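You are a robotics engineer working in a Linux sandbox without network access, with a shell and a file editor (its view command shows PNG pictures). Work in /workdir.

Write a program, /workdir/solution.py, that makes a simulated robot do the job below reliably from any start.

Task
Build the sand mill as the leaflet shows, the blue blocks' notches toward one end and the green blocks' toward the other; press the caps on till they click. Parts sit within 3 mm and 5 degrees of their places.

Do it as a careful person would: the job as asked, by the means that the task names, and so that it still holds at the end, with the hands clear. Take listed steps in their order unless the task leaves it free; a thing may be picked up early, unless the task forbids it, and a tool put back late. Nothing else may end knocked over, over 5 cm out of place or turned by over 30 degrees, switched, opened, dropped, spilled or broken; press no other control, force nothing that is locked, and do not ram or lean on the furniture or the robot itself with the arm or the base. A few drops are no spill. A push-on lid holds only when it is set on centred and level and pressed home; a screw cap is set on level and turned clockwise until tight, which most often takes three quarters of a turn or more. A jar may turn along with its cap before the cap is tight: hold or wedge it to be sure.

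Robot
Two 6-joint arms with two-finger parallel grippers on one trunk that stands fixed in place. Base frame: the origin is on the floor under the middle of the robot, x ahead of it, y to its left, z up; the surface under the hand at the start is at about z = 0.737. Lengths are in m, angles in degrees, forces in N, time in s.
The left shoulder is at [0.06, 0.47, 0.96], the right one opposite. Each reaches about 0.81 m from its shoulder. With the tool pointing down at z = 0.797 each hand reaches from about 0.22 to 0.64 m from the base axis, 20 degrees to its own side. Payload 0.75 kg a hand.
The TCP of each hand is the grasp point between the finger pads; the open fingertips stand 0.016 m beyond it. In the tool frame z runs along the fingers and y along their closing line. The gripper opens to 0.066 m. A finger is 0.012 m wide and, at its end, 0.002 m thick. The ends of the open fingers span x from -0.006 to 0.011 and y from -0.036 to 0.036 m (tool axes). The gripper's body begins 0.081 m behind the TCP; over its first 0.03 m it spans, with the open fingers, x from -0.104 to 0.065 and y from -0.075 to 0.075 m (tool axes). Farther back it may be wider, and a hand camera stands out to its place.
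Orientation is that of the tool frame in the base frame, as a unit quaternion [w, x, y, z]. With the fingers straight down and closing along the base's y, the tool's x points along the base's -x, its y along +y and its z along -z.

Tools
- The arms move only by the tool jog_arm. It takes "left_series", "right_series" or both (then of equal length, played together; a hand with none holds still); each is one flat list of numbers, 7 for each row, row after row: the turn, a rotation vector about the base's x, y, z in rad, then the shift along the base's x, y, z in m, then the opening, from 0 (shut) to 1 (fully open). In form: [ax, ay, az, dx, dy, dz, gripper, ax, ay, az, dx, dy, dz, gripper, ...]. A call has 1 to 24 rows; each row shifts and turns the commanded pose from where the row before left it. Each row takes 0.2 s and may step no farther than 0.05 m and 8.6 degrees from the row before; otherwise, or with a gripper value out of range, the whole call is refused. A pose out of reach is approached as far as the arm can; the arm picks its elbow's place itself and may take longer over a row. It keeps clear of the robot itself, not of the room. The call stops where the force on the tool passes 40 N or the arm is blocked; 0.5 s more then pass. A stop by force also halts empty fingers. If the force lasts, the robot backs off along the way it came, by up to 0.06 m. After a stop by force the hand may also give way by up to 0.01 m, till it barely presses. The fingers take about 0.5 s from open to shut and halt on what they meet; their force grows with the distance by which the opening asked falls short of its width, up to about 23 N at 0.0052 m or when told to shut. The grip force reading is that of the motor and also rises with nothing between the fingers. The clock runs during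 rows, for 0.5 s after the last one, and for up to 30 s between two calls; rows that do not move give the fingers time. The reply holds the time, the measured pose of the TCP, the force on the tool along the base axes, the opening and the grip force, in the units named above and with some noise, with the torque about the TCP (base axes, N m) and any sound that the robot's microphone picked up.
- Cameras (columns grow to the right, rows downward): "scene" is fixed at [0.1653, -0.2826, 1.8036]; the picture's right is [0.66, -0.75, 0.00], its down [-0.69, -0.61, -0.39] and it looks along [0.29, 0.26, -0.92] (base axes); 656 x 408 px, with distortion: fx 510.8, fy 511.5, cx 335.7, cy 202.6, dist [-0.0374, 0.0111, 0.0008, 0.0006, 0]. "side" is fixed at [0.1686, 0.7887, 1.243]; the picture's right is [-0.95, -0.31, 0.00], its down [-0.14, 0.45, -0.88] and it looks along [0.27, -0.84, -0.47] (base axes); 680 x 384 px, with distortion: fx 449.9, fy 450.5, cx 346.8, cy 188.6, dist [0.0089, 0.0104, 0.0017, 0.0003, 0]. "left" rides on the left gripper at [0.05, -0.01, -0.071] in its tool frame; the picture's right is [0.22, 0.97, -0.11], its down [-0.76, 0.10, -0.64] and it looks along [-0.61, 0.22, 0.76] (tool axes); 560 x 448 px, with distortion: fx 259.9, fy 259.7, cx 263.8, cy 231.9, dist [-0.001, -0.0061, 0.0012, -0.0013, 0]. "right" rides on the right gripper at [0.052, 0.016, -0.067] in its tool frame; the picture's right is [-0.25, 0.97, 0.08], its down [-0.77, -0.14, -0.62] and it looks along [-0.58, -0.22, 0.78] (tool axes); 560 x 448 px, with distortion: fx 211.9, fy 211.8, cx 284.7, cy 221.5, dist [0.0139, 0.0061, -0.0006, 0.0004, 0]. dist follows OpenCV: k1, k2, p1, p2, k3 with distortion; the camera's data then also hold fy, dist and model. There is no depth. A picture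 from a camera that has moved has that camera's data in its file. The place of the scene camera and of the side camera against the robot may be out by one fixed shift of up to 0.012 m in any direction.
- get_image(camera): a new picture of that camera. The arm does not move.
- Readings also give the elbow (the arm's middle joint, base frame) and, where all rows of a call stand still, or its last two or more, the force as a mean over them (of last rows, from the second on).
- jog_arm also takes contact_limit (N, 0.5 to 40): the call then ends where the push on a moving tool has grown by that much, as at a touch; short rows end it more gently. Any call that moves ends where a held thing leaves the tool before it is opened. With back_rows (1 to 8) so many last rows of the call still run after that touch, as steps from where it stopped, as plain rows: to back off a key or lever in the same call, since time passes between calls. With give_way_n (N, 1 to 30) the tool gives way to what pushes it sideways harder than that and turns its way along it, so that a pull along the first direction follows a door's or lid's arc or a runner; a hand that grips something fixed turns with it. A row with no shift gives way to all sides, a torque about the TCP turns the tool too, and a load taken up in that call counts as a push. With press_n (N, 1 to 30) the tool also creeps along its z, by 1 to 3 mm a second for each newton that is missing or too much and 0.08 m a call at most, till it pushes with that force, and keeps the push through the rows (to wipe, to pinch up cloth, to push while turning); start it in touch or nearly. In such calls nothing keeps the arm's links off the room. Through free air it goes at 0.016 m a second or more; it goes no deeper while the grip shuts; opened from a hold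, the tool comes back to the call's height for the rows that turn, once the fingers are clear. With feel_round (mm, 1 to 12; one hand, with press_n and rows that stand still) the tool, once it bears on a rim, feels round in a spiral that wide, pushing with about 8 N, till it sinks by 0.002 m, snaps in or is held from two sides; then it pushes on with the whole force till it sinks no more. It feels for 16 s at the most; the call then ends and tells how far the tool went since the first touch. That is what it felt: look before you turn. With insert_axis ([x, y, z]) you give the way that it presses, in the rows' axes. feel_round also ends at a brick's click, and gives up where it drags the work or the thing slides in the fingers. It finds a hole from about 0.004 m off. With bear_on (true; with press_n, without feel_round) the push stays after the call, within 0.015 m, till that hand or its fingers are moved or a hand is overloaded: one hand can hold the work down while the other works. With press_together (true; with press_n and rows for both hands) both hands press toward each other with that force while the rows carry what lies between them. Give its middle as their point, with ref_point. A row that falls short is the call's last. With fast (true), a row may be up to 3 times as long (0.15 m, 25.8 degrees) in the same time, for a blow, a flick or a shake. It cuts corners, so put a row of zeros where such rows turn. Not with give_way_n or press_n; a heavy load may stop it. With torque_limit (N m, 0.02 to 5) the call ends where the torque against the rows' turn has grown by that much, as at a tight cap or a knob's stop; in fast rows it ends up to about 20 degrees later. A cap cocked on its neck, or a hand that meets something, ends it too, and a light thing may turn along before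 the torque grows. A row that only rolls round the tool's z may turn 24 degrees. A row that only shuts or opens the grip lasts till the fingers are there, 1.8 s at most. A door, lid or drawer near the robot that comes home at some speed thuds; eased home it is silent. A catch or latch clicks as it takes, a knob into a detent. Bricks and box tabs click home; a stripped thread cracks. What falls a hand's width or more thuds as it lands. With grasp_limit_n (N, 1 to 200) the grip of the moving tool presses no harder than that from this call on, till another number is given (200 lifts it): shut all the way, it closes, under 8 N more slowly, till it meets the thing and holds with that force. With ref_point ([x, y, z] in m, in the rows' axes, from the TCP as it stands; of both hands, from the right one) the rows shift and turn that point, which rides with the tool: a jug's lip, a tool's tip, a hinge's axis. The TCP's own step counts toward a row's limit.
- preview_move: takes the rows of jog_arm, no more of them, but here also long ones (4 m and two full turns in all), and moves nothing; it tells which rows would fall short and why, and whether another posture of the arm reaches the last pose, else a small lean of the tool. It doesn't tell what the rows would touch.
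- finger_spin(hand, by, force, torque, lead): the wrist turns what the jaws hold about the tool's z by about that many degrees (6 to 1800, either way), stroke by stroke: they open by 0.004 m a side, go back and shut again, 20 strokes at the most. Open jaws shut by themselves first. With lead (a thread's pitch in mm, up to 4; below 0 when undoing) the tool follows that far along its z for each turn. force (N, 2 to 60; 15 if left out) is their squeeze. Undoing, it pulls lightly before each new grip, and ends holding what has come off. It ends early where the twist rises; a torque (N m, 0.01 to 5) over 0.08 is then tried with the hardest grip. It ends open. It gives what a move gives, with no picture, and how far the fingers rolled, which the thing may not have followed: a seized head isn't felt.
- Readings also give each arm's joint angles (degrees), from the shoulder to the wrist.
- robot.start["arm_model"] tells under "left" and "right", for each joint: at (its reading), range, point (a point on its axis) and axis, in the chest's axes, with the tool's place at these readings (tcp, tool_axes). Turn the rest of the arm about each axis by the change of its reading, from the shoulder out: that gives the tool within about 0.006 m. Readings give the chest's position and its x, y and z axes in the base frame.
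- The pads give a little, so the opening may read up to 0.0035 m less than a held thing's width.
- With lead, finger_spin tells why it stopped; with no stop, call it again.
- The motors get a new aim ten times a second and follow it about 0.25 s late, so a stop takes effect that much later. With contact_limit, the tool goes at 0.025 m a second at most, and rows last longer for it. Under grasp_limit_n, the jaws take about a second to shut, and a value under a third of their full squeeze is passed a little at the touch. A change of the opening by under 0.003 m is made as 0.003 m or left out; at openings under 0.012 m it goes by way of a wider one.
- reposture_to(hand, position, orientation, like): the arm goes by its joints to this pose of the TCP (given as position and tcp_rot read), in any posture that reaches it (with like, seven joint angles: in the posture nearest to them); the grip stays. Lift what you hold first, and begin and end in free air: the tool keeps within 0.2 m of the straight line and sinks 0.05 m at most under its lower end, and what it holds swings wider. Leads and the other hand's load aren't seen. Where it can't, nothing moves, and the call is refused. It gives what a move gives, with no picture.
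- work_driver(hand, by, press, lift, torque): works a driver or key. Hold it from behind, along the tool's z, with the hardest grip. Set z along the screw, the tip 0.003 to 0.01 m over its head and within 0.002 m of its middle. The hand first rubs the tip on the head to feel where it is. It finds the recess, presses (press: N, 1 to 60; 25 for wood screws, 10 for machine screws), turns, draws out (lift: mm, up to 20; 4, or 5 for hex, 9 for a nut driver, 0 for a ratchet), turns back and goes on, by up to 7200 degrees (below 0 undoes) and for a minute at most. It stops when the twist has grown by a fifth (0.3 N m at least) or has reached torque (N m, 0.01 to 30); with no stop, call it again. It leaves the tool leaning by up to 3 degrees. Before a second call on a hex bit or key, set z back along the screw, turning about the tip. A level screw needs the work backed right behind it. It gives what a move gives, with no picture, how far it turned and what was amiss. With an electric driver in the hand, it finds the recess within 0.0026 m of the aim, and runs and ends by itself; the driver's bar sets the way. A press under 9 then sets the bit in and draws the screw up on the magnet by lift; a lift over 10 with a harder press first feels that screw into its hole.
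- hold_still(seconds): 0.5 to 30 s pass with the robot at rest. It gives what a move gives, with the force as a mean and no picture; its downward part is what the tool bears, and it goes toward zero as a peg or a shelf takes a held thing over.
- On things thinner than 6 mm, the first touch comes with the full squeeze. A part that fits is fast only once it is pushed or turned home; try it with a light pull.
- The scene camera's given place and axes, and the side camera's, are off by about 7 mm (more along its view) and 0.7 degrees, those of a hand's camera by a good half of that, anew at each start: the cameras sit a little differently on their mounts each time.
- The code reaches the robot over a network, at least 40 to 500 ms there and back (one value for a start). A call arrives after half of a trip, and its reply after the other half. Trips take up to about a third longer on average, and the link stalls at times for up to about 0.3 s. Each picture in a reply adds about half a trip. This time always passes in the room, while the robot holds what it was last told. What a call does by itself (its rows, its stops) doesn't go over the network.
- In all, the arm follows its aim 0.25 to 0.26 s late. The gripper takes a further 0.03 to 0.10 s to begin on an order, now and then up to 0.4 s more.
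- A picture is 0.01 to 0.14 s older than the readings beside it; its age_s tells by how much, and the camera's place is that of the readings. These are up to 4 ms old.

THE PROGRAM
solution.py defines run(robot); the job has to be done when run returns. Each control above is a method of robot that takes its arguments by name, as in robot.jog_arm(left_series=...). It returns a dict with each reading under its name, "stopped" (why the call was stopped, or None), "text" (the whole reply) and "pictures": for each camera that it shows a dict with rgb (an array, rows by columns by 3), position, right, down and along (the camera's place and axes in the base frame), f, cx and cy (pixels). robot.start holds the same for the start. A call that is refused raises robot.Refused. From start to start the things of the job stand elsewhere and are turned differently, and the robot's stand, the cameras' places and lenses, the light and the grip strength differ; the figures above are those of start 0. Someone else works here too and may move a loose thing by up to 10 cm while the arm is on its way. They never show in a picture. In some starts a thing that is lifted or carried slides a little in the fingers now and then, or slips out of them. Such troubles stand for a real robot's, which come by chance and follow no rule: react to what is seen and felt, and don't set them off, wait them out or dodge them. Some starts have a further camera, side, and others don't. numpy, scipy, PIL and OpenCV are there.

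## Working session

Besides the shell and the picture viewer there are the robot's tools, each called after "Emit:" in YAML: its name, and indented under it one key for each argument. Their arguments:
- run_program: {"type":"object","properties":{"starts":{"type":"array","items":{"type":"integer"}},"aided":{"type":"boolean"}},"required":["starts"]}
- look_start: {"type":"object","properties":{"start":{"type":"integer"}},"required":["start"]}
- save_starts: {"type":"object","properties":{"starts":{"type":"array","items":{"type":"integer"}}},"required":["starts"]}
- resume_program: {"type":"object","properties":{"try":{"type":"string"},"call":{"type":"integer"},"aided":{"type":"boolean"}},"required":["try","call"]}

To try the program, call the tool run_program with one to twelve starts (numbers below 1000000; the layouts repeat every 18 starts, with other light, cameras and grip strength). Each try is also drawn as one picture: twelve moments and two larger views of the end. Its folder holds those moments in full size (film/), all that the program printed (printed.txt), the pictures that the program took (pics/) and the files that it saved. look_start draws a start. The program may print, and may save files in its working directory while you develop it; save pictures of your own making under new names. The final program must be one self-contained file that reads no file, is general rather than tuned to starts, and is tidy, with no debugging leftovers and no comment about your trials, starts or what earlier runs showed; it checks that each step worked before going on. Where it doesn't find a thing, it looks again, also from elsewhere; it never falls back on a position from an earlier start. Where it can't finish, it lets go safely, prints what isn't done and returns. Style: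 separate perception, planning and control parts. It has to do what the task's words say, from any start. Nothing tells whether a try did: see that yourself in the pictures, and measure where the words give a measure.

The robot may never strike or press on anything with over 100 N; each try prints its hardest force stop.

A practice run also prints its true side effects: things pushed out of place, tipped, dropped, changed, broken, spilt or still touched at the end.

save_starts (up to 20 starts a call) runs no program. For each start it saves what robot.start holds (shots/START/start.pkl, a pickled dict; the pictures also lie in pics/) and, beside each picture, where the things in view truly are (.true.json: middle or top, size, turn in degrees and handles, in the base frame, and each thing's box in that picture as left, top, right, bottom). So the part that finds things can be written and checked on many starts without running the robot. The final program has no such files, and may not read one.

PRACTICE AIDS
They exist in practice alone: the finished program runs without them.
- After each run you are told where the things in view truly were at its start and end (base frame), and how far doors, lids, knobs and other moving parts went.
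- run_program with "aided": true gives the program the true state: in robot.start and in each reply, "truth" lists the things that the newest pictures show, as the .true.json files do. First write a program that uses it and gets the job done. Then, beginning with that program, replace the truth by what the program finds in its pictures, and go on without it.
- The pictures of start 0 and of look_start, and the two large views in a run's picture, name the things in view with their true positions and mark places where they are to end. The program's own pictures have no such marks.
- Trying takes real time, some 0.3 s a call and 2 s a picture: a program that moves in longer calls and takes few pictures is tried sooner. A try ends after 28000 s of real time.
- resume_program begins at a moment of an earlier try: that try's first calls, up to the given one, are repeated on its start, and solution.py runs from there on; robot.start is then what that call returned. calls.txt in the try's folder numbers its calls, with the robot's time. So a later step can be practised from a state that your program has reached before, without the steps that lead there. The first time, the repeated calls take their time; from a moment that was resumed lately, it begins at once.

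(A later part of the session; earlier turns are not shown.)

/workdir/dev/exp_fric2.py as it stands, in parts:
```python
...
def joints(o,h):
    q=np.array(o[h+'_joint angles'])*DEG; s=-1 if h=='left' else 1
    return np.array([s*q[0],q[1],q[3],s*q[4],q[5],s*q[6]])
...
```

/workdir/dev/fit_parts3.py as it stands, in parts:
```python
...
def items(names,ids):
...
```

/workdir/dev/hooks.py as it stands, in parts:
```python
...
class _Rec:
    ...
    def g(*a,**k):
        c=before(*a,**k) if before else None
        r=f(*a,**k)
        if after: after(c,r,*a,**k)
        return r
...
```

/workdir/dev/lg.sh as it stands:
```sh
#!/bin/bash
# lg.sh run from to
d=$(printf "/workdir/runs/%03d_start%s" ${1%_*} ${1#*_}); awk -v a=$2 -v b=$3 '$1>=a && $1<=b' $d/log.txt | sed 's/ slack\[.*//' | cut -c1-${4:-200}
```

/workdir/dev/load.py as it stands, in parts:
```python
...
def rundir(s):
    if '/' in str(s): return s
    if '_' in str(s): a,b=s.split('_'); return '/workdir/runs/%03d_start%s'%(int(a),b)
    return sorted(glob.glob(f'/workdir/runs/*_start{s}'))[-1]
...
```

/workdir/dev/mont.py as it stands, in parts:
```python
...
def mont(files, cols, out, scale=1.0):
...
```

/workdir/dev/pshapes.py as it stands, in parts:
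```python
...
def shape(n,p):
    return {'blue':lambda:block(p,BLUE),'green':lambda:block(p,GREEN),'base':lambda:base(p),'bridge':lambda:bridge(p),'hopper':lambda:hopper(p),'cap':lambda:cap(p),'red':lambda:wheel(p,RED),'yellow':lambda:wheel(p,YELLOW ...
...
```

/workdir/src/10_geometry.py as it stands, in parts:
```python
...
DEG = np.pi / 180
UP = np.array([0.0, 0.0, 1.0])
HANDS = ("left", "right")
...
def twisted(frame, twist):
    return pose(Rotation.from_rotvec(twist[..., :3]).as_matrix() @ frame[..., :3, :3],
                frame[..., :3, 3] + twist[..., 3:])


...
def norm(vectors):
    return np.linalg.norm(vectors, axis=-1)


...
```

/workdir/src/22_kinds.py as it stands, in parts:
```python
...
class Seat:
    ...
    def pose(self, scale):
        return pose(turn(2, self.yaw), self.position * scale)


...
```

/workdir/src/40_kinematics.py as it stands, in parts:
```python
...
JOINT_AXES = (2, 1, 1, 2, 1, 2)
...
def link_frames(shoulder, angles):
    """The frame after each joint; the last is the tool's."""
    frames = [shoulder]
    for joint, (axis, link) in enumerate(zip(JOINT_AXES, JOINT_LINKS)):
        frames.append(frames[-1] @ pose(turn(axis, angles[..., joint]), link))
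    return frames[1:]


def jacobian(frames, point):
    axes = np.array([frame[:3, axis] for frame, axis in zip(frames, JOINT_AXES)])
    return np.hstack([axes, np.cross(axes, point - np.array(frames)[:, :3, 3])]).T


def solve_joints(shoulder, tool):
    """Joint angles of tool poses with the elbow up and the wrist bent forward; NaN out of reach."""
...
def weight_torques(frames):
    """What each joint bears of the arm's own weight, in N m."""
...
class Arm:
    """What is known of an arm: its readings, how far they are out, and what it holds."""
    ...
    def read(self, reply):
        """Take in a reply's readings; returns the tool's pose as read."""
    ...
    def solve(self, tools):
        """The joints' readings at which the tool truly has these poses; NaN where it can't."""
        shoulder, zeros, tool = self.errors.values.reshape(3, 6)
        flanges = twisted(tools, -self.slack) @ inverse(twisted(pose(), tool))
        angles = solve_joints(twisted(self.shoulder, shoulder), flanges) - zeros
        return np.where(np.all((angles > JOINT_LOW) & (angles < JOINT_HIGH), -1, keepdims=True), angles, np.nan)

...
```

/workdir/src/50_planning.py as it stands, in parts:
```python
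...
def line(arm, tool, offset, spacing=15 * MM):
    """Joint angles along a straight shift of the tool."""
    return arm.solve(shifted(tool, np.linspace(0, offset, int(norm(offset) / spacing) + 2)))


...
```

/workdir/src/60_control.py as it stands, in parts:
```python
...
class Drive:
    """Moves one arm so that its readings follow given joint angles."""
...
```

```bash
cd /workdir && export OMP_NUM_THREADS=1 OPENBLAS_NUM_THREADS=1; cat > dev/joints.py <<'EOF'
exec(open('/workdir/dev/load.py').read())
def jdata(r,name):
    start,log,_=pickle.load(open(rundir(r)+'/rec.pkl','rb')); a=Arm(name,start); cmd=None; D=[]; n=0
    for nm,kw,o in log:
        if isinstance(o,str): continue
        n+=1
        if nm=='reposture_to' and kw['hand']==name:
            cmd=pose(Rotation.from_quat(np.roll(kw['orientation'],-1)).as_matrix(),kw['position']); a.read(o)
        if nm=='jog_arm':
            before=a.angles; rd=a.read(o)
            if name+'_series' not in kw: continue
            C=[cmd]
            for row in np.reshape(kw[name+'_series'],(-1,7)): C.append(twisted(C[-1],row[:6]))
            bad=bool(o['stopped'] or 'out of reach' in o['text']); cmd=rd if bad else C[-1]
            if not bad: D.append(dict(n=n,cmd=solve_joints(a.shoulder,np.array(C)),before=before,after=a.angles,tq=weight_torques(link_frames(a.shoulder,a.angles)),F=np.array(o[name+'_force']),w=a.opening))
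    return D
EOF
cat > /tmp/t1.py <<'EOF'
exec(open('/workdir/dev/joints.py').read())
D=jdata('18_110','right')
for d in D:
    if 421<d['n']<490: print(d['n'],len(d['cmd'])-1,'dcmd',(d['cmd'][-1]-d['cmd'][0])[:5]/DEG,'moved',(d['after']-d['before'])[:5]/DEG,'lag',(d['cmd'][-1]+Drive.SAG*d['tq']-d['after'])[:5]/DEG)
EOF
python3 /tmp/t1.py; python3 -c "import matplotlib; print(matplotlib.__version__)"
```

```text
423 13 dcmd [-40.67   8.16  18.96   9.95 -21.05] moved [-40.23   5.86  19.22  10.29 -20.61] lag [ 0.25  1.61  1.08 -1.74 -1.58]
425 5 dcmd [ 1.02  4.9  -1.53 -1.22 -6.04] moved [ 0.73  5.07 -0.71 -0.89 -6.09] lag [ 0.55  1.48  0.24 -2.07 -1.52]
427 2 dcmd [-0.25 -1.52  2.97 -0.65 -0.41] moved [ 0.04 -0.25  1.99 -0.39 -0.39] lag [ 0.26  0.2   1.22 -2.33 -1.54]
428 4 dcmd [ 0.03 -0.19 -2.21 -0.3  -0.85] moved [ 0.02 -0.2  -1.04 -0.59 -0.86] lag [ 0.27  0.22  0.05 -2.04 -1.52]
429 3 dcmd [0. 0. 0. 0. 0.] moved [-0.02  0.03 -0.35 -0.01  0.16] lag [ 0.29  0.2   0.4  -2.03 -1.68]
430 6 dcmd [ 0.17 -5.35 -1.27  1.43  5.71] moved [ 0.02 -4.72 -1.75  1.11  5.87] lag [ 0.44 -0.45  0.91 -1.72 -1.84]
432 24 dcmd [ 38.56  -2.   -23.97  -1.04  31.12] moved [ 39.3   -3.86 -23.31  -3.4   29.35] lag [-0.3   1.45  0.31  0.68 -0.05]
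433 1 dcmd [0. 0. 0. 0. 0.] moved [-0.    0.05 -0.   -0.   -0.03] lag [-0.3   1.4   0.31  0.68 -0.02]
439 2 dcmd [-0.87 -3.03  4.42  0.88 -2.2 ] moved [-0.44 -1.25  2.96  0.68 -1.81] lag [-0.72 -0.41  1.78  0.87 -0.4 ]
440 2 dcmd [-0.    2.54 -2.15 -0.1   0.29] moved [-0.19  0.91 -0.92 -0.19 -0.02] lag [-0.54  1.24  0.55  0.97 -0.08]
441 3 dcmd [ 0.65 -1.12  0.97 -0.23  0.5 ] moved [ 0.27 -0.01  0.1  -0.31  0.31] lag [-0.16  0.13  1.41  1.06  0.11]
442 2 dcmd [-0.75 -1.43  0.08  0.53  0.07] moved [-0.07 -1.07  0.26  0.71 -0.06] lag [-0.84 -0.24  1.23  0.87  0.25]
443 3 dcmd [-0.19  2.47  0.21  0.24 -0.1 ] moved [-0.3   0.86  0.13  0.3  -0.04] lag [-0.74  1.37  1.31  0.81  0.19]
444 2 dcmd [ 0.67 -2.51  0.1  -0.08  0.05] moved [ 0.15 -0.84  0.03 -0.12  0.09] lag [-0.21 -0.31  1.38  0.85  0.15]
445 3 dcmd [ 0.11  2.47  0.02 -0.11  0.05] moved [ 0.11  0.63  0.46 -0.09 -0.19] lag [-0.21  1.54  0.94  0.84  0.4 ]
448 2 dcmd [ 0.09 -2.55  0.36 -0.28 -1.72] moved [ 0.11 -0.51  0.04 -0.19 -0.86] lag [-0.24 -0.5   1.26  0.76 -0.46]
449 2 dcmd [ 0.09  2.33  0.03 -0.08  1.28] moved [ 0.11  0.56 -0.01 -0.1   0.76] lag [-0.26  1.28  1.3   0.77  0.05]
450 2 dcmd [ 0.09 -2.23 -0.   -0.53 -1.14] moved [ 0.04 -0.56  0.05 -0.18 -0.53] lag [-0.21 -0.39  1.25  0.42 -0.56]
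451 2 dcmd [0.03 2.17 0.04 0.4  1.11] moved [0.09 0.3  0.28 0.1  0.28] lag [-0.27  1.48  1.01  0.72  0.27]
452 2 dcmd [ 0.07 -1.05 -1.25 -2.45  0.06] moved [ 0.56  0.01 -0.58 -2.32  0.31] lag [-0.76  0.42  0.34  0.6   0.01]
453 3 dcmd [-0.86  1.21  0.95  2.66  0.21] moved [-1.13  0.22  0.06  2.23 -0.04] lag [-0.49  1.4   1.23  1.01  0.27]
456 2 dcmd [ 1.38 -0.99  0.05 -2.51 -0.61] moved [ 0.91 -0.02  0.1  -2.09 -0.19] lag [-0.03  0.43  1.17  0.62 -0.16]
457 2 dcmd [-0.27 -0.01  0.08  1.67  0.46] moved [-0.03  0.02 -0.03  1.49  0.26] lag [-0.27  0.39  1.28  0.79  0.04]
460 2 dcmd [-0.02  0.02 -0.02 -2.34 -1.  ] moved [ 0.37 -0.02  0.03 -1.51 -0.56] lag [-0.66  0.43  1.23 -0.03 -0.4 ]
461 2 dcmd [ 0.29 -0.01  0.03  1.43  1.02] moved [0.05 0.01 0.09 0.58 0.59] lag [-0.43  0.41  1.16  0.82  0.03]
462 2 dcmd [ 0.04  0.01  0.07 -2.07 -0.98] moved [ 0.43 -0.01  0.06 -1.29 -0.73] lag [-0.82  0.43  1.17  0.05 -0.22]
463 2 dcmd [-0.78 -1.19  0.05  2.38  0.8 ] moved [-0.89 -0.37 -0.05  1.41  0.73] lag [-0.71 -0.39  1.27  1.01 -0.15]
464 2 dcmd [ 0.28  2.09 -0.04  0.49 -0.68] moved [-0.02  0.31  0.14  0.59 -0.77] lag [-0.41  1.39  1.09  0.9  -0.06]
465 2 dcmd [-0.01 -2.09  0.11 -1.03  0.51] moved [ 0.08 -0.5   0.05 -0.51  0.06] lag [-0.5  -0.2   1.15  0.39  0.39]
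468 4 dcmd [ 0.57  2.09  2.66  0.96 -2.24] moved [-0.07 -0.58  2.35 -0.09 -2.27] lag [0.15 2.46 1.46 1.43 0.42]
473 2 dcmd [ 0.2  -0.57 -2.07 -2.27  0.21] moved [ 0.72  0.46 -0.77 -1.19  0.67] lag [-0.37  1.44  0.16  0.36 -0.04]
474 2 dcmd [-0.84 -0.87  0.99  1.71 -0.37] moved [-0.51 -0.    0.01  1.2  -0.19] lag [-0.71  0.57  1.13  0.87 -0.22]
477 2 dcmd [-0.75  1.38 -1.78  1.9   1.16] moved [-0.76  0.63 -0.81  1.88  0.67] lag [-0.7   1.33  0.16  0.87  0.27]
478 2 dcmd [ 0.3  -1.9   1.    0.19  0.18] moved [-0.02 -0.22  0.12  0.43  0.23] lag [-0.38 -0.36  1.04  0.63  0.21]
479 2 dcmd [-0.01  0.89  0.1  -1.67 -0.58] moved [ 0.2   0.06  0.01 -1.   -0.12] lag [-0.6   0.47  1.13 -0.04 -0.24]
480 2 dcmd [0.16 0.05 0.01 1.24 0.17] moved [ 0.04 -0.06  0.26  0.37 -0.3 ] lag [-0.48  0.58  0.88  0.83  0.23]
481 2 dcmd [ 0.03 -1.11  0.2  -1.53 -0.01] moved [ 0.25 -0.51  0.1  -1.28  0.  ] lag [-0.7  -0.03  0.98  0.58  0.22]
482 2 dcmd [-0.59  1.83  0.08  1.75 -0.46] moved [-0.77  0.31 -0.03  1.57  0.06] lag [-0.52  1.5   1.09  0.75 -0.3 ]
485 2 dcmd [ 0.1  -0.88 -0.02  0.69  0.02] moved [-0.04  0.02 -0.02  0.53  0.07] lag [-0.39  0.6   1.08  0.91 -0.35]
488 5 dcmd [ 0.41  1.5   2.38 -1.36 -1.68] moved [ 0.41  0.65  2.17 -0.8  -2.29] lag [-0.39  1.46  1.29  0.35  0.25]Traceback (most recent call last):
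  File "<string>", line 1, in <module>
    import matplotlib; print(matplotlib.__version__)
    ^^^^^^^^^^^^^^^^^
ModuleNotFoundError: No module named 'matplotlib'
```

```bash
cd /workdir && export OMP_NUM_THREADS=1 OPENBLAS_NUM_THREADS=1; cat > /tmp/t0.py <<'EOF'
exec(open('/workdir/dev/joints.py').read())
A={}
for r in '17_15 17_3 17_8 17_4 18_108 18_110 18_113 18_114 18_115 18_117'.split():
    L=[l.split() for l in open(rundir(r)+'/log.txt') if l[:5].strip().isdigit()]
    kind={}; mode=''
    for w in L:
        n=int(w[0])
        if w[2]=='settle':
            for k in range(int(w[3])): kind[n-k]='settle'
        elif w[2]=='glide': kind[n]='glide' if mode in('seize','carry_over') else 'contact'; mode='' if mode=='carry_over' else mode
        elif w[2]=='bear': kind[n]='contact'
        elif w[2]=='grip': kind[n]='contact'; kind.setdefault(n-1,'contact')
        elif w[2] in('seize','carry_over','align'): mode=w[2]
    for h in HANDS:
        D=jdata(r,h)
        for d in D: d['kind']=kind.get(d['n'],'go')
        A[r,h]=[d for d in D if np.isfinite(d['cmd']).all() and not(r=='18_110' and d['n']>560)]
pickle.dump(A,open('out/joints.pkl','wb'))
EOF
python3 /tmp/t0.py; cat > /tmp/t1.py <<'EOF'
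exec(open('/workdir/dev/joints.py').read())
A=pickle.load(open('out/joints.pkl','rb'))
def prep(D,h):
    sh=pose(None,(0.06,0.47*(1 if h=='left' else -1),0.96))
    for d in D:
        fr=link_frames(sh,d['after']); ax=np.array([f[:3,a] for f,a in zip(fr,JOINT_AXES)])
        d['mom']=np.cross(fr[-1][:3,:3].T,-UP)@ax.T; d['pt']=-UP@jacobian(fr,fr[-1][:3,3])[3:]; d['lag']=(d['cmd'][-1]-d['after'])/DEG
        dc=np.diff(d['cmd'],axis=0); dirs=np.zeros(6)
        for c in dc: dirs=(dirs+c/(0.05*DEG)).clip(-1,1)
        d['dir']=dirs; d['ok']=((d['after']-d['before'])*dirs>0.12*DEG)|((d['kind']=='go')&(abs(dirs)>.99)); d['J']=jacobian(fr,fr[-1][:3,3]-0.13*fr[-1][:3,2])[3:]
for k,D in A.items(): prep(D,k[1])
pickle.dump(A,open('out/joints2.pkl','wb'))
FS={'c':lambda d,j:[1],'dir':lambda d,j:[d['dir'][j]],'tq':lambda d,j:[d['tq'][j]],'dirtq':lambda d,j:[d['dir'][j]*abs(d['tq'][j])],'mom':lambda d,j:list(d['mom'][:,j]),'q':lambda d,j:[d['after'][j]],
 'fast':lambda d,j:[d['dir'][j]*(d['kind']=='go'),d['dir'][j]*(d['kind']=='glide')],'load':lambda d,j:[d['pt'][j]*(0.012<d['w']<0.021)],'J':lambda d,j:list(d['J'][:,j]),'allq':lambda d,j:list(d['after'])}
def ev(names,show=False):
    out=[]
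    for j in range(6):
        E=[];C=[]
        for k,D in A.items():
            S=[d for d in D if d['kind']!='contact' and d['ok'][j]]
            if len(S)<35: continue
            X=np.array([sum((FS[n](d,j) for n in names),[]) for d in S]); y=np.array([d['lag'][j] for d in S])
            P=np.linalg.solve(X.T@X+1e-3*np.eye(X.shape[1]),X.T); e=(y-X@P@y)/(1-np.einsum('ij,ji->i',X,P)); E+=list(e); C.append(P@y)
        out.append(np.sqrt(np.mean(np.clip(E,-1,1)**2)))
        if show: print(j,np.mean(C,0),np.std(C,0))
    print(names,np.array(out))
ev(['c','dir']); b=['c','dir','tq']; ev(b,1)
for n in FS:
    if n not in b: ev(b+[n])
EOF
python3 /tmp/t1.py
```

```text
['c', 'dir'] [0.28 0.48 0.52 0.42 0.48 0.41]
0 [-0.02  0.25  0.  ] [0.14 0.04 0.  ]
1 [ 0.2   0.71 -0.19] [0.27 0.05 0.04]
2 [-0.14  0.41 -0.06] [0.53 0.08 0.16]
3 [ 0.    0.13 -0.88] [0.11 0.07 0.32]
4 [-0.15  0.1  -0.32] [0.36 0.06 0.72]
5 [-0.01  0.32  0.06] [0.12 0.07 3.18]
['c', 'dir', 'tq'] [0.28 0.35 0.51 0.38 0.46 0.41]
['c', 'dir', 'tq', 'dirtq'] [0.28 0.31 0.51 0.38 0.46 0.41]
['c', 'dir', 'tq', 'mom'] [0.28 0.33 0.48 0.29 0.41 0.42]
['c', 'dir', 'tq', 'q'] [0.28 0.35 0.5  0.37 0.45 0.4 ]
['c', 'dir', 'tq', 'fast'] [0.28 0.34 0.51 0.38 0.46 0.41]
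['c', 'dir', 'tq', 'load'] [0.28 0.34 0.5  0.37 0.45 0.41]
['c', 'dir', 'tq', 'J'] [0.28 0.34 0.5  0.34 0.45 0.41]
['c', 'dir', 'tq', 'allq'] [0.26 0.33 0.49 0.3  0.43 0.36]
```

```bash
cd /workdir && export OMP_NUM_THREADS=1 OPENBLAS_NUM_THREADS=1; cat > dev/plot.py <<'EOF'
import numpy as np, cv2
def scatter(x,y,c=None,w=340,h=220,title='',ylim=None):
    im=np.full((h,w,3),255,np.uint8); x=np.asarray(x,float); y=np.asarray(y,float)
    x0,x1=x.min(),x.max()+1e-9; y0,y1=ylim or (y.min(),y.max()+1e-9)
    Y=lambda v:int(h-15-(v-y0)/(y1-y0)*(h-30)); cv2.line(im,(0,Y(0)),(w,Y(0)),(200,200,200))
    col=cv2.applyColorMap(np.uint8(255*(np.asarray(c,float)-np.min(c))/(np.ptp(c)+1e-9))[None],cv2.COLORMAP_JET)[0] if c is not None else np.zeros((len(x),3))
    for a,b,k in zip(x,y,col): cv2.circle(im,(int(8+(a-x0)/(x1-x0)*(w-16)),Y(b)),2,tuple(int(v) for v in k),-1)
    cv2.putText(im,'%s x %.3g..%.3g y %.2g..%.2g'%(title,x0,x1,y0,y1),(3,11),0,0.4,(0,0,0)); cv2.rectangle(im,(0,0),(w-1,h-1),(0,0,0)); return im
EOF
cat > /tmp/t2.py <<'EOF'
exec(open('/workdir/dev/joints.py').read()); from plot import scatter
A=pickle.load(open('out/joints2.pkl','rb')); ims=[]; PL=np.array([.25,.7,.41,.13,.1,.3]); SG=np.array([0,-.19,-.1,-.8,-.35,0])
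for j in range(6):
  for k in [('18_110','right'),('18_108','left'),('17_3','left'),('18_117','right')]:
    S=[d for d in A[k] if d['kind']!='contact' and d['ok'][j]]
    ims.append(scatter([d['after'][j]/DEG for d in S],[d['lag'][j]-PL[j]*d['dir'][j]-SG[j]*d['tq'][j] for d in S],[d['n'] for d in S],h=190,title='%s j%d'%(k[0],j),ylim=(-2,2)))
mont(ims,4,'out/a.png')
EOF
python3 /tmp/t2.py
```

```text
(no output)
```

View /workdir/out/a.png

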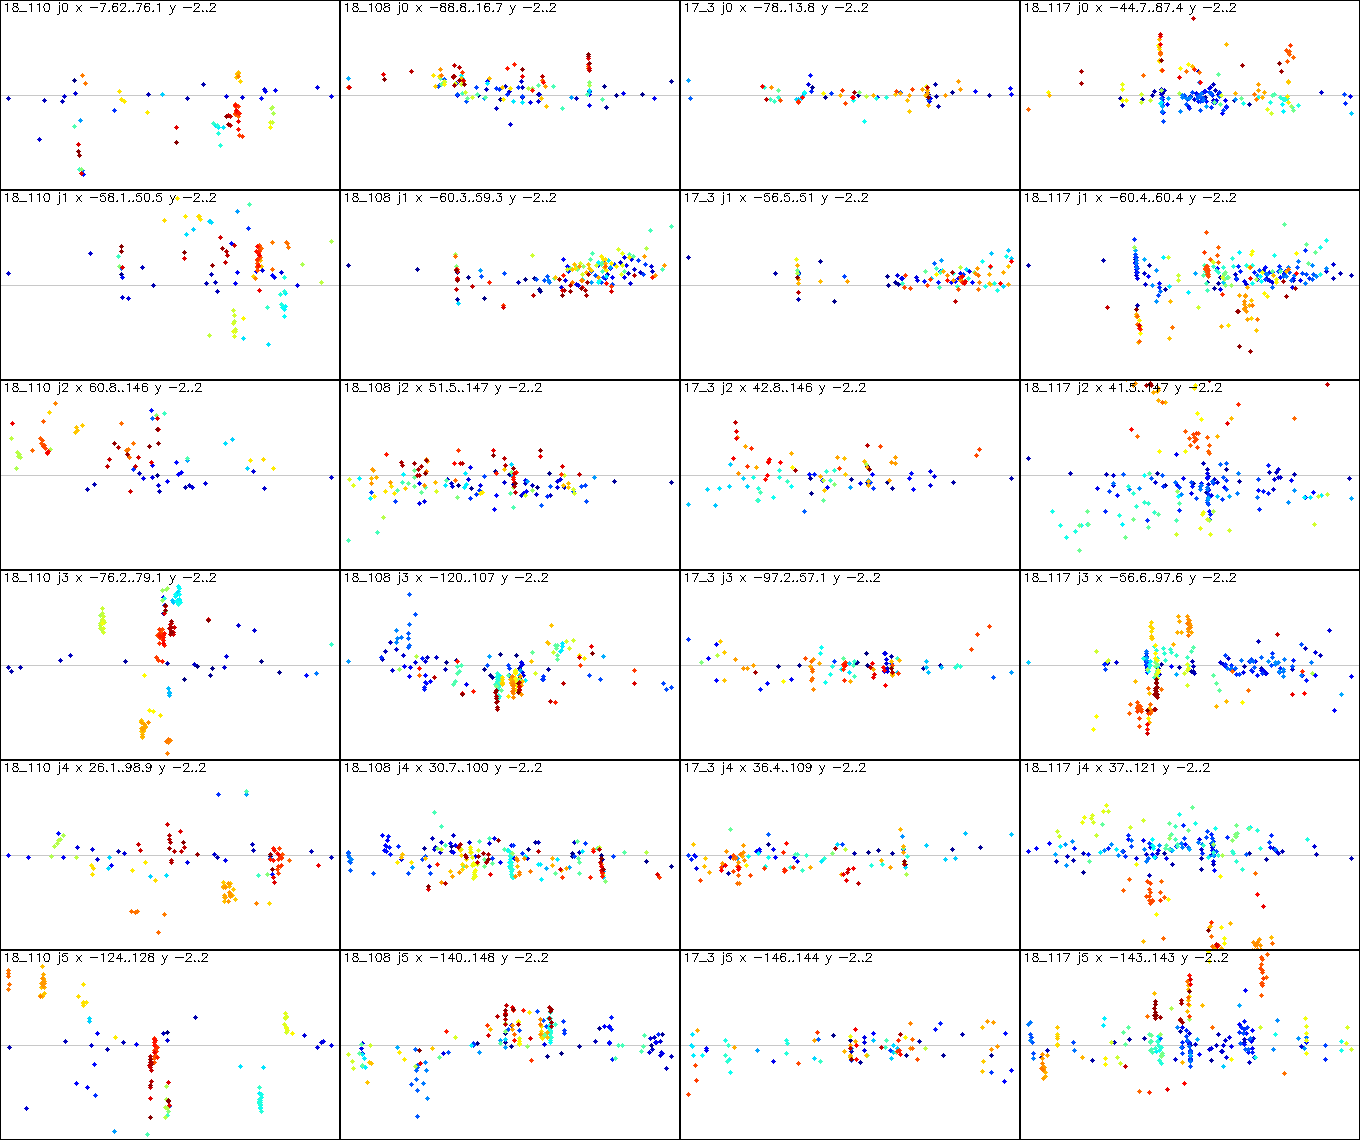

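```bash
cd /workdir && export OMP_NUM_THREADS=1 OPENBLAS_NUM_THREADS=1; sed -n '2,4p' runs/018_start108/calls.txt | cut -c1-400; cat > /tmp/t2.py <<'EOF'
exec(open('/workdir/dev/joints.py').read())
A=pickle.load(open('out/joints2.pkl','rb')); PL=np.array([.25,.4,.41,.13,.1,.3]); SG=np.array([0,-.19,-.1,-.8,-.35,0])
for k in [('18_110','right'),('18_108','left'),('17_3','left'),('18_117','right'),('18_114','left'),('18_113','right')]:
    sh=pose(None,(0.06,0.47*(1 if k[1]=='left' else -1),0.96)); S=[d for d in A[k] if d['kind']!='contact']; print(k); NW=4; X=[];Y=[];JJ=[]
    for i,d in enumerate(S):
        fr=link_frames(sh,d['after']); J=jacobian(fr,fr[-1][:3,3]); M=np.eye(6); M[:3,:3]=fr[-1][:3,:3]; G=np.linalg.solve(J,M)/DEG/U
        for j in range(6):
            if d['ok'][j]:
                x=np.zeros(6*NW+24); w=i*NW//len(S); x[6*w:6*w+6]=G[j]*(1 if w else 0.02); x[6*NW+4*j:6*NW+4*j+4]=1,d['dir'][j],d['tq'][j],d['dir'][j]*abs(d['tq'][j]); X.append(x); Y.append(d['lag'][j]); JJ.append(j)
    X,Y,JJ=map(np.array,(X,Y,JJ)); c=np.linalg.solve(X.T@X+0.01*np.eye(X.shape[1]),X.T@Y); print(c[:6*NW].reshape(NW,6)); e=Y-X@c; print('res',np.array([e[JJ==j].std() for j in range(6)]),'play',c[6*NW+1::4],'sag',c[6*NW+2::4])
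EOF
python3 /tmp/t2.py
```

```text
2 3.7 s jog_arm
3 4.5 s reposture_to
4 8.0 s jog_arm
('18_110', 'right')
[[-33.74   3.83  -0.04 -10.64 -15.62  -4.34]
 [ -1.03   1.38   0.54  -1.16  -3.47  -6.26]
 [ -1.02   1.29   0.6   -0.8   -2.71  -6.26]
 [ -0.93   1.17   0.66   0.05  -3.3   -4.3 ]]
res [0.4  0.38 0.71 0.49 0.57 0.44] play [0.28 0.65 2.27 0.28 0.2  0.3 ] sag [ 0.   -0.23  0.29 -0.49 -0.98  4.08]
('18_108', 'left')
[[ 4.58 -9.49  0.    3.53 -2.7   3.25]
 [ 0.21 -0.33 -0.08  1.13  0.21 -0.84]
 [ 0.18 -0.23 -0.11  1.69  0.21 -0.82]
 [ 0.37 -0.32 -0.09  1.37  2.19 -0.13]]
res [0.16 0.15 0.23 0.21 0.19 0.22] play [0.18 0.06 0.3  0.09 0.04 0.2 ] sag [ 0.   -0.13 -0.18 -0.6  -0.28  0.31]
('17_3', 'left')
[[ 3.35 -0.75  0.01  0.8   0.3  -0.34]
 [ 0.07 -0.02 -0.04  0.01 -0.24 -0.14]
 [ 0.07  0.06 -0.13 -1.19  0.86 -0.85]
 [ 0.14  0.1  -0.22 -1.19  1.24 -2.11]]
res [0.16 0.16 0.26 0.22 0.22 0.27] play [0.2  0.02 0.62 0.1  0.1  0.33] sag [ 0.   -0.14 -0.19 -0.77 -0.4   1.76]
('18_117', 'right')
[[ 0.94 -0.43 -0.    5.87  1.38  1.76]
 [-0.03 -0.05 -0.05  0.88  1.01  0.7 ]
 [ 0.86  0.02 -0.05 -1.91  1.86 -5.5 ]
 [ 0.98 -0.53  0.16 -4.42  1.1  -9.66]]
res [0.24 0.3  0.76 0.35 0.7  0.39] play [ 0.31 -0.04  0.2   0.16  0.3   0.36] sag [ 0.   -0.13 -0.17 -0.52 -0.18  1.21]
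('18_114', 'left')
[[-1.4  -5.62 -0.01 -2.15 -0.21 -1.89]
 [-0.03 -0.22  0.15 -0.04 -0.39 -1.04]
 [ 0.03 -0.19  0.12  0.06  0.28 -0.55]
 [ 0.02 -0.17  0.02 -0.67 -0.04 -0.24]]
res [0.17 0.17 0.29 0.19 0.22 0.26] play [0.23 0.16 0.58 0.11 0.09 0.29] sag [ 0.   -0.15 -0.06 -0.89 -0.66 -0.06]
('18_113', 'right')
[[ 4.06 -3.51 -0.   -0.43 -2.57 -0.17]
 [ 0.05  0.05  0.08 -0.5  -0.61 -0.17]
 [ 0.05 -0.03 -0.04 -0.18 -0.04 -0.27]
 [ 0.07 -0.   -0.04 -1.   -0.73 -0.98]]
res [0.16 0.12 0.18 0.17 0.19 0.21] play [0.23 0.25 0.26 0.07 0.13 0.29] sag [ 0.   -0.16 -0.09 -0.82 -0.54  2.4 ]
```

```bash
cd /workdir && export OMP_NUM_THREADS=1 OPENBLAS_NUM_THREADS=1; cat > /tmp/t2.py <<'EOF'
exec(open('/workdir/dev/joints.py').read())
A=pickle.load(open('out/joints2.pkl','rb'))
for k in [('18_110','right'),('18_117','right'),('17_4','left')]: del A[k]
def base(d): return d['lag']-(-Drive.SAG*d['tq']+d['dir']*(Drive.PLAY+Drive.PLAY_UNDER_LOAD*abs(d['tq'])))/DEG
def rep(name,E):
    print(name,*['%s %s'%(k,np.array([np.sqrt(np.mean([np.clip(e[j],-.6,.6)**2 for kk,ok,e,_ in E if kk==k and ok[j]])) for j in range(6)])) for k in('go','glide','settle')])
def old():
    E=[]
    for D in A.values():
        t=np.zeros((2,6))
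        for d in D:
            l=d['dir']; e=base(d)-(t.mean(0)+l*(t[1]-t[0])/2); E.append((d['kind'],d['ok'],e,l)); sh=np.array([1-l,1+l])/2
            t+=(0.35 if d['kind']=='settle' else 0.2)*(0.25+0.75*sh)*e.clip(-.5,.5)*d['ok']
    rep('old',E)
    for k in('go','glide','settle'): print(k,'bias along dir',np.array([np.mean([e[j]*l[j] for kk,ok,e,l in E if kk==k and ok[j]]) for j in range(6)]))
def kal(S=(.2,.18,.12),L=(3000,30,300),N=.08,contact=False):
    E=[]; S=np.array(S)
    for D in A.values():
        v=np.zeros((6,3)); P=np.tile(np.diag(S**2),(6,1,1))
        for d in D:
            keep=np.exp(-(norm(d['after']-d['before'])/DEG+0.5)/np.array(L)); v=v*keep; P=P*np.outer(keep,keep)+np.diag((1-keep**2)*S**2)
            l=d['dir']; r=np.c_[np.ones((6,2)),l]; e=base(d)-(v*r).sum(1); E.append((d['kind'],d['ok'],e,l))
            if d['kind']!='contact' or contact:
                r=r*d['ok'][:,None]; Pr=np.einsum('jab,jb->ja',P,r); g=Pr/((Pr*r).sum(1)+N**2)[:,None]; v=v+g*e.clip(-.5,.5)[:,None]; P=P-g[:,:,None]*Pr[:,None]
    rep('kal',E)
old(); kal(); kal(N=.13); kal(L=(3000,100,1000),N=.13); kal(L=(1000,60,100),N=.12); kal(S=(0,0,0.)); kal(S=(.15,.15,.1),L=(3000,60,1000),N=.13)
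EOF
python3 /tmp/t2.py
```

```text
old go [0.2  0.21 0.29 0.23 0.26 0.29] glide [0.13 0.21 0.29 0.3  0.29 0.31] settle [0.16 0.16 0.44 0.24 0.22 0.27]
go bias along dir [ 0.01 -0.01  0.    0.03  0.    0.06]
glide bias along dir [ 0.03  0.04  0.01 -0.02  0.01 -0.02]
settle bias along dir [-0.08 -0.02 -0.25 -0.03 -0.06 -0.11]
kal go [0.2  0.21 0.28 0.23 0.26 0.3 ] glide [0.14 0.2  0.29 0.27 0.26 0.29] settle [0.07 0.17 0.38 0.22 0.23 0.26]
kal go [0.2  0.21 0.28 0.23 0.26 0.29] glide [0.14 0.2  0.29 0.27 0.26 0.29] settle [0.08 0.16 0.39 0.22 0.22 0.25]
kal go [0.2  0.21 0.29 0.23 0.26 0.3 ] glide [0.14 0.2  0.28 0.26 0.26 0.29] settle [0.08 0.16 0.39 0.21 0.22 0.25]
kal go [0.2  0.22 0.29 0.23 0.26 0.3 ] glide [0.15 0.21 0.29 0.26 0.25 0.28] settle [0.09 0.18 0.38 0.21 0.22 0.24]
kal go [0.23 0.26 0.33 0.24 0.28 0.32] glide [0.18 0.29 0.36 0.3  0.31 0.32] settle [0.2  0.22 0.47 0.3  0.3  0.32]
kal go [0.2  0.21 0.28 0.23 0.26 0.29] glide [0.14 0.2  0.28 0.27 0.26 0.29] settle [0.09 0.16 0.4  0.21 0.22 0.25]
```

```bash
cd /workdir && cat > dev/t_match.py <<'EOF'
import re,sys,glob,collections,numpy as np
D=collections.defaultdict(list)
for r in sys.argv[1:]:
  for f in glob.glob('/workdir/runs/%03d_start%s/log.txt'%(int(r.split('_')[0]),r.split('_')[1] if '_' in r else '*')):
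    mode=''
    for l in open(f):
        w=l.split()
        if len(w)==3: mode=w[2]
        if w[2:3]==['see']:
            for i,m in enumerate(re.finditer(r'(\w{3}) ([\d/]+) d',l)):
                D[m[1],'mark' if i else mode].append((max(map(int,m[2].split('/'))),f.split('/')[-2].replace('_start','_')[1:]+':'+w[0]))
for k in sorted(D):
    v=sorted(D[k]); print(k,len(v),'median',v[len(v)//2][0],*['%d@%s'%x for x in v[:4] if x[0]<70])
EOF
python3 dev/t_match.py 18_108 18_113 18_114 18_115 18_117; dev/lg.sh 18_117 440 457 170; dev/lg.sh 18_109 820 935 150
```

```text
('bas', 'mark') 358 median 85 47@18_117:918 52@18_117:894 56@18_108:825 57@18_108:836
('bas', 'release') 15 median 29 6@18_117:224 8@18_117:181 10@18_114:102 10@18_117:125
('bas', 'seize') 49 median 88 12@18_113:91 17@18_114:130 19@18_114:99 22@18_117:122
('blu', 'align') 40 median 95
('blu', 'carry_over') 30 median 94
('blu', 'insert') 10 median 94
('blu', 'put_down') 10 median 97
('blu', 'release') 20 median 96 60@18_117:349 65@18_117:289 66@18_115:125 68@18_108:252
('blu', 'seize') 41 median 97
('bri', 'align') 21 median 96
('bri', 'carry_over') 14 median 96
('bri', 'insert') 7 median 96
('bri', 'mark') 143 median 94 65@18_117:971
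('bri', 'release') 7 median 95
('bri', 'seize') 16 median 92
('cap', 'align') 79 median 91
('cap', 'carry_over') 40 median 90
('cap', 'insert') 20 median 86 62@18_113:524
('cap', 'seize') 40 median 86 53@18_113:519 58@18_113:435 68@18_117:908
('gre', 'align') 49 median 97 26@18_117:457 30@18_117:431 31@18_117:452 33@18_117:445
('gre', 'carry_over') 38 median 95 0@18_117:462 0@18_117:462 0@18_117:462 12@18_117:462
('gre', 'insert') 21 median 36 0@18_117:397 1@18_117:397 4@18_117:397 11@18_117:397
('gre', 'put_down') 14 median 27 0@18_117:460 0@18_117:460 0@18_117:460 22@18_117:460
('gre', 'release') 14 median 92
('gre', 'seize') 28 median 97
('hop', 'align') 22 median 88
('hop', 'carry_over') 22 median 89
('hop', 'insert') 11 median 84 67@18_113:716
('hop', 'release') 11 median 89
('hop', 'seize') 22 median 84
('red', 'align') 16 median 72 45@18_115:193 48@18_115:199 53@18_115:196 65@18_114:350
('red', 'carry_over') 10 median 84 67@18_115:188 67@18_115:190
('red', 'insert') 5 median 77
('red', 'release') 5 median 66 36@18_115:204 57@18_114:358 66@18_108:304
('red', 'seize') 10 median 73 65@18_115:177 69@18_115:179
('yel', 'align') 14 median 88 68@18_117:584
('yel', 'carry_over') 10 median 88
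('yel', 'insert') 5 median 83
('yel', 'release') 5 median 83
('yel', 'seize') 10 median 85 67@18_117:565 67@18_117:567
 440 713 see rl gre 34/21 d[0.4 0.9 -0.3 1.8 -0.5 -0.8] e[2.8 12.2 0.1]-2.4 bas 85/59 d[-0. -0.2 0.2] e[-0.4 -1.1 -1.9]0.3
 443 716 settle 3 [0.6 0.4 0.1 -0.4 -0. 0.3]
 445 716 see rl gre 33/23 d[0.2 1.1 -0.1 1.8 -0.3 -1.2] e[3.8 10.6 0.9]-2.7 bas 80/44 d[0.1 0.2 -0.1] e[-0.2 -1.2 -1.9]0.3
 450 722 settle 5 [0.1 0.3 0.1 -0.2 0.3 -0. ]
 452 722 see rl gre 31/22 d[0.1 1.4 -0.2 0.9 0.1 -0.5] e[3. 11.2 1. ]-2.5 bas 78/53 d[0. -0.1 -0. ] e[-0.3 -1.2 -1.9]0.3
 455 725 settle 3 [0.4 -0.2 -0.2 0.8 -0.2 -0.5]
 457 725 see rl gre 26/17 d[-0.3 1.3 0.2 2.3 0.4 -0.4] e[2.9 10.3 0.6]-2.4 bas 82/41 d[-0. 0. 0.2] e[-0.3 -0.9 -1.9]0.3
 457 725 !!SETBACK the green block isn't where it was
 457 725 back_out
 457 725 set_aside
 829 1291 found True 2 [274.2 15. 752.9] e[-3.8 3. -2.1] TRUE [([0.278, 0.012, 0.755], 176.0, 0), ([0.398, 0.389, 0.755], 0.0, 0), ([0.568, 0.139, 0.7
 829 1291 TRANSFER blue block left table cost 11.0 from [458.9 114.3] to [250. -60.] spot [0. 0. 36.] tilt 0 lean 0
 829 1291 seize
 831 1298 see l blu 98 d[-0. -0.4 -0.2] e[-4.5 3.2 -1.5]-0.2
 832 1301 glide z788 miss [5.2 -2.4 3.5 11.8 15.2 0.8] F [2.3 -2.6 2.9]
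 833 1301 see l blu 25 d[-1.1 0.3 0.1] e[-0.2 -9.7 13.5]4.7
 833 1301 !!SETBACK the blue block isn't where it was
 833 1301 back_out
 833 1301 release
 834 1303 grip 32.4 -> 32.9
 837 1305 FIND blue block
 850 1346 found True 2 [455.3 127.1 753.8] e[-3.7 3.1 -1.2]0.1 TRUE [([0.408, 0.003, 0.785], 106.0, 0), ([0.459, 0.124, 0.755], -133.0, 90)]
 850 1346 TRANSFER blue block left table cost 17.1 from [437.8 143.4] to [410. 340.] spot [0. -1.5 26. ] tilt 0 lean 0
 850 1346 seize
 852 1362 see l blu 98 d[-0.2 -0.2 0.1] e[-4. 3.1 -1.2]-0.1
 853 1365 glide z765 miss [4.1 -2.6 3. 14.9 14. 3.7] F [-9.2 7.8 3.6]
 854 1365 see l blu 97 d[0.1 0.1 -0.1] e[-3.8 3. -1.2]-0.0
 858 1374 settle 4 [6.5 0.6 6. 4.9 15.7 1.2]
 859 1375 grip 0.0 -> 47.3
 860 1377 glide z799 miss [4.3 -0.3 1.8 3. 11.5 -7. ] F [3.6 -2.5 -5.9]
 860 1377 put_down
 861 1377 see l blu 97 d[-0.1 -0.3 -3.1 4.2 0.3 -1.7] e[-3.6 3.1 -2. ]0.6
 861 1377 !!SETBACK the blue block has slid too far in the fingers
 861 1377 back_out
 861 1377 set_aside
 861 1377 !!SETBACK no place for the blue block
 861 1377 lay_down
 862 1381 glide z798 miss [4.8 -3. 2.5 15.8 11.7 4.7] F [1.6 -1.5 3.1]
 863 1382 glide z785 miss [4.7 -1.9 1.4 10.7 7.7 2.9] F [0.2 0.6 3.2]
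 864 1384 glide z774 miss [5.3 -0.8 0.8 5.7 11.1 -3.1] F [2.7 -0.6 7.3]
 864 1384 release
 865 1385 grip 61.9 -> 62.1
 868 1388 FIND blue block
 881 1425 found True None  [424.5 73. 762.7] e[-3.5 2. -2.3]-0.0 TRUE [([0.393, -0.01, 0.785], 120.0, 0), ([0.428, 0.071, 0.765], -142.0, 89)]
 881 1425 TRANSFER blue block left table cost 18.8 from [409.8 91.8] to [370. 300.] spot [-45. -1.5 26. ] tilt 0 lean 0
 881 1425 seize
 883 1441 see l blu 97 d[-0.1 -0.3 0.2] e[-3.8 2.2 -2. ]-0.2
 884 1444 glide z768 miss [3.4 -2.3 1.8 13.5 6.1 5. ] F [1.9 0.3 6.2]
 885 1444 see l blu 98 d[-0. 0.1 -0.1] e[-3.7 2. -1.7]-0.2
 889 1451 settle 4 [5. 0.3 3.8 4.8 10.1 -0.1]
 890 1453 grip 0.0 -> 47.8
 891 1458 glide z960 miss [4.4 0.3 2.8 1.8 12.4 -18.5] F [-8.7 6. -4.8]
 891 1458 put_down
 892 1458 see l blu 95 d[-1.9 -0.2 -1.4 3.2 -0.9 -0.8] e[-3.2 2.7 -1.1]0.5
 892 1458 carry_over
 894 1462 see l blu 98 d[-0.2 0. -0.1 0.1 -0. -0.1] e[-4.1 2.2 -0.6]0.1
 895 1465 glide z772 miss [2. -0.1 1. 4. 7.3 -0.7] F [-7.6 1.6 1.8]
 896 1467 glide z762 miss [2.3 0.1 0.5 2. 8.5 -3.1] F [-6.8 0.1 6.2]
 896 1467 release
 897 1468 grip 61.9 -> 61.8
 899 1470 see l blu 98 d[-0.4 -1.4 -7.6] e[-4.8 3.3 -1.2]0.6
 901 1470 TRANSFER blue block left table cost 27.3 from [368.6 292.4] to [290. -180.] spot [41.5 -2. 49.5] tilt 45 lean 0
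 901 1470 seize
 902 1479 ## ['stopped in row 22 (left hand): the force on the tool passed its limit at 40 N (the readings are from after the stop); the commanded pos
 902 1479 !!SETBACK left arm: stopped in row 22 (left hand): the force on the tool passed its limit at 40 N (the readings are from after the stop); th
 902 1479 back_out
 902 1479 release
 903 1480 grip 44.6 -> 44.6
 905 1480 FIND blue block
 916 1509 found True 2 [389.5 279.7 753.7] e[-4.5 2.7 -1.3]0.7 TRUE [([0.39, -0.009, 0.785], 125.0, 0), ([0.394, 0.277, 0.755], -121.0, 90)]
 916 1509 TRANSFER blue block left table cost 26.9 from [368.8 291.8] to [490. 380.] spot [41.5 -3. 49. ] tilt 58 lean 0
 916 1509 seize
 918 1519 see l blu 90 d[-0. -0. 0.2] e[-4.5 2.9 -1.2]0.6
 919 1522 glide z779 miss [2.8 -1.5 1.2 7.7 3.4 -6.5] F [10.8 -7.9 -5. ]
 924 1529 settle 5 [3.1 -0.5 1.8 4.9 3. 2.6]
 925 1529 see l blu 97 d[-1. -2.9 2.3] e[-3.7 2.8 -1.2]-0.4
 926 1532 glide z763 miss [1. -2.1 1.1 8.6 -0.1 3. ] F [8.1 -5.2 6. ]
 931 1539 settle 5 [1.7 -0.1 1.2 0.1 2.1 -0.5]
 932 1539 see l blu 38 d[-1.5 0.2 0.8] e[2.2 -1.9 -1.2]1.2
 934 1542 settle 2 [1.8 -0.3 0.3 -0. 0.7 -0.9]
 935 1544 grip 0.0 -> 0.0
 935 1544 !!SETBACK the fingers didn't shut on the blue block
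 935 1544 back_out
 935 1544 release
```

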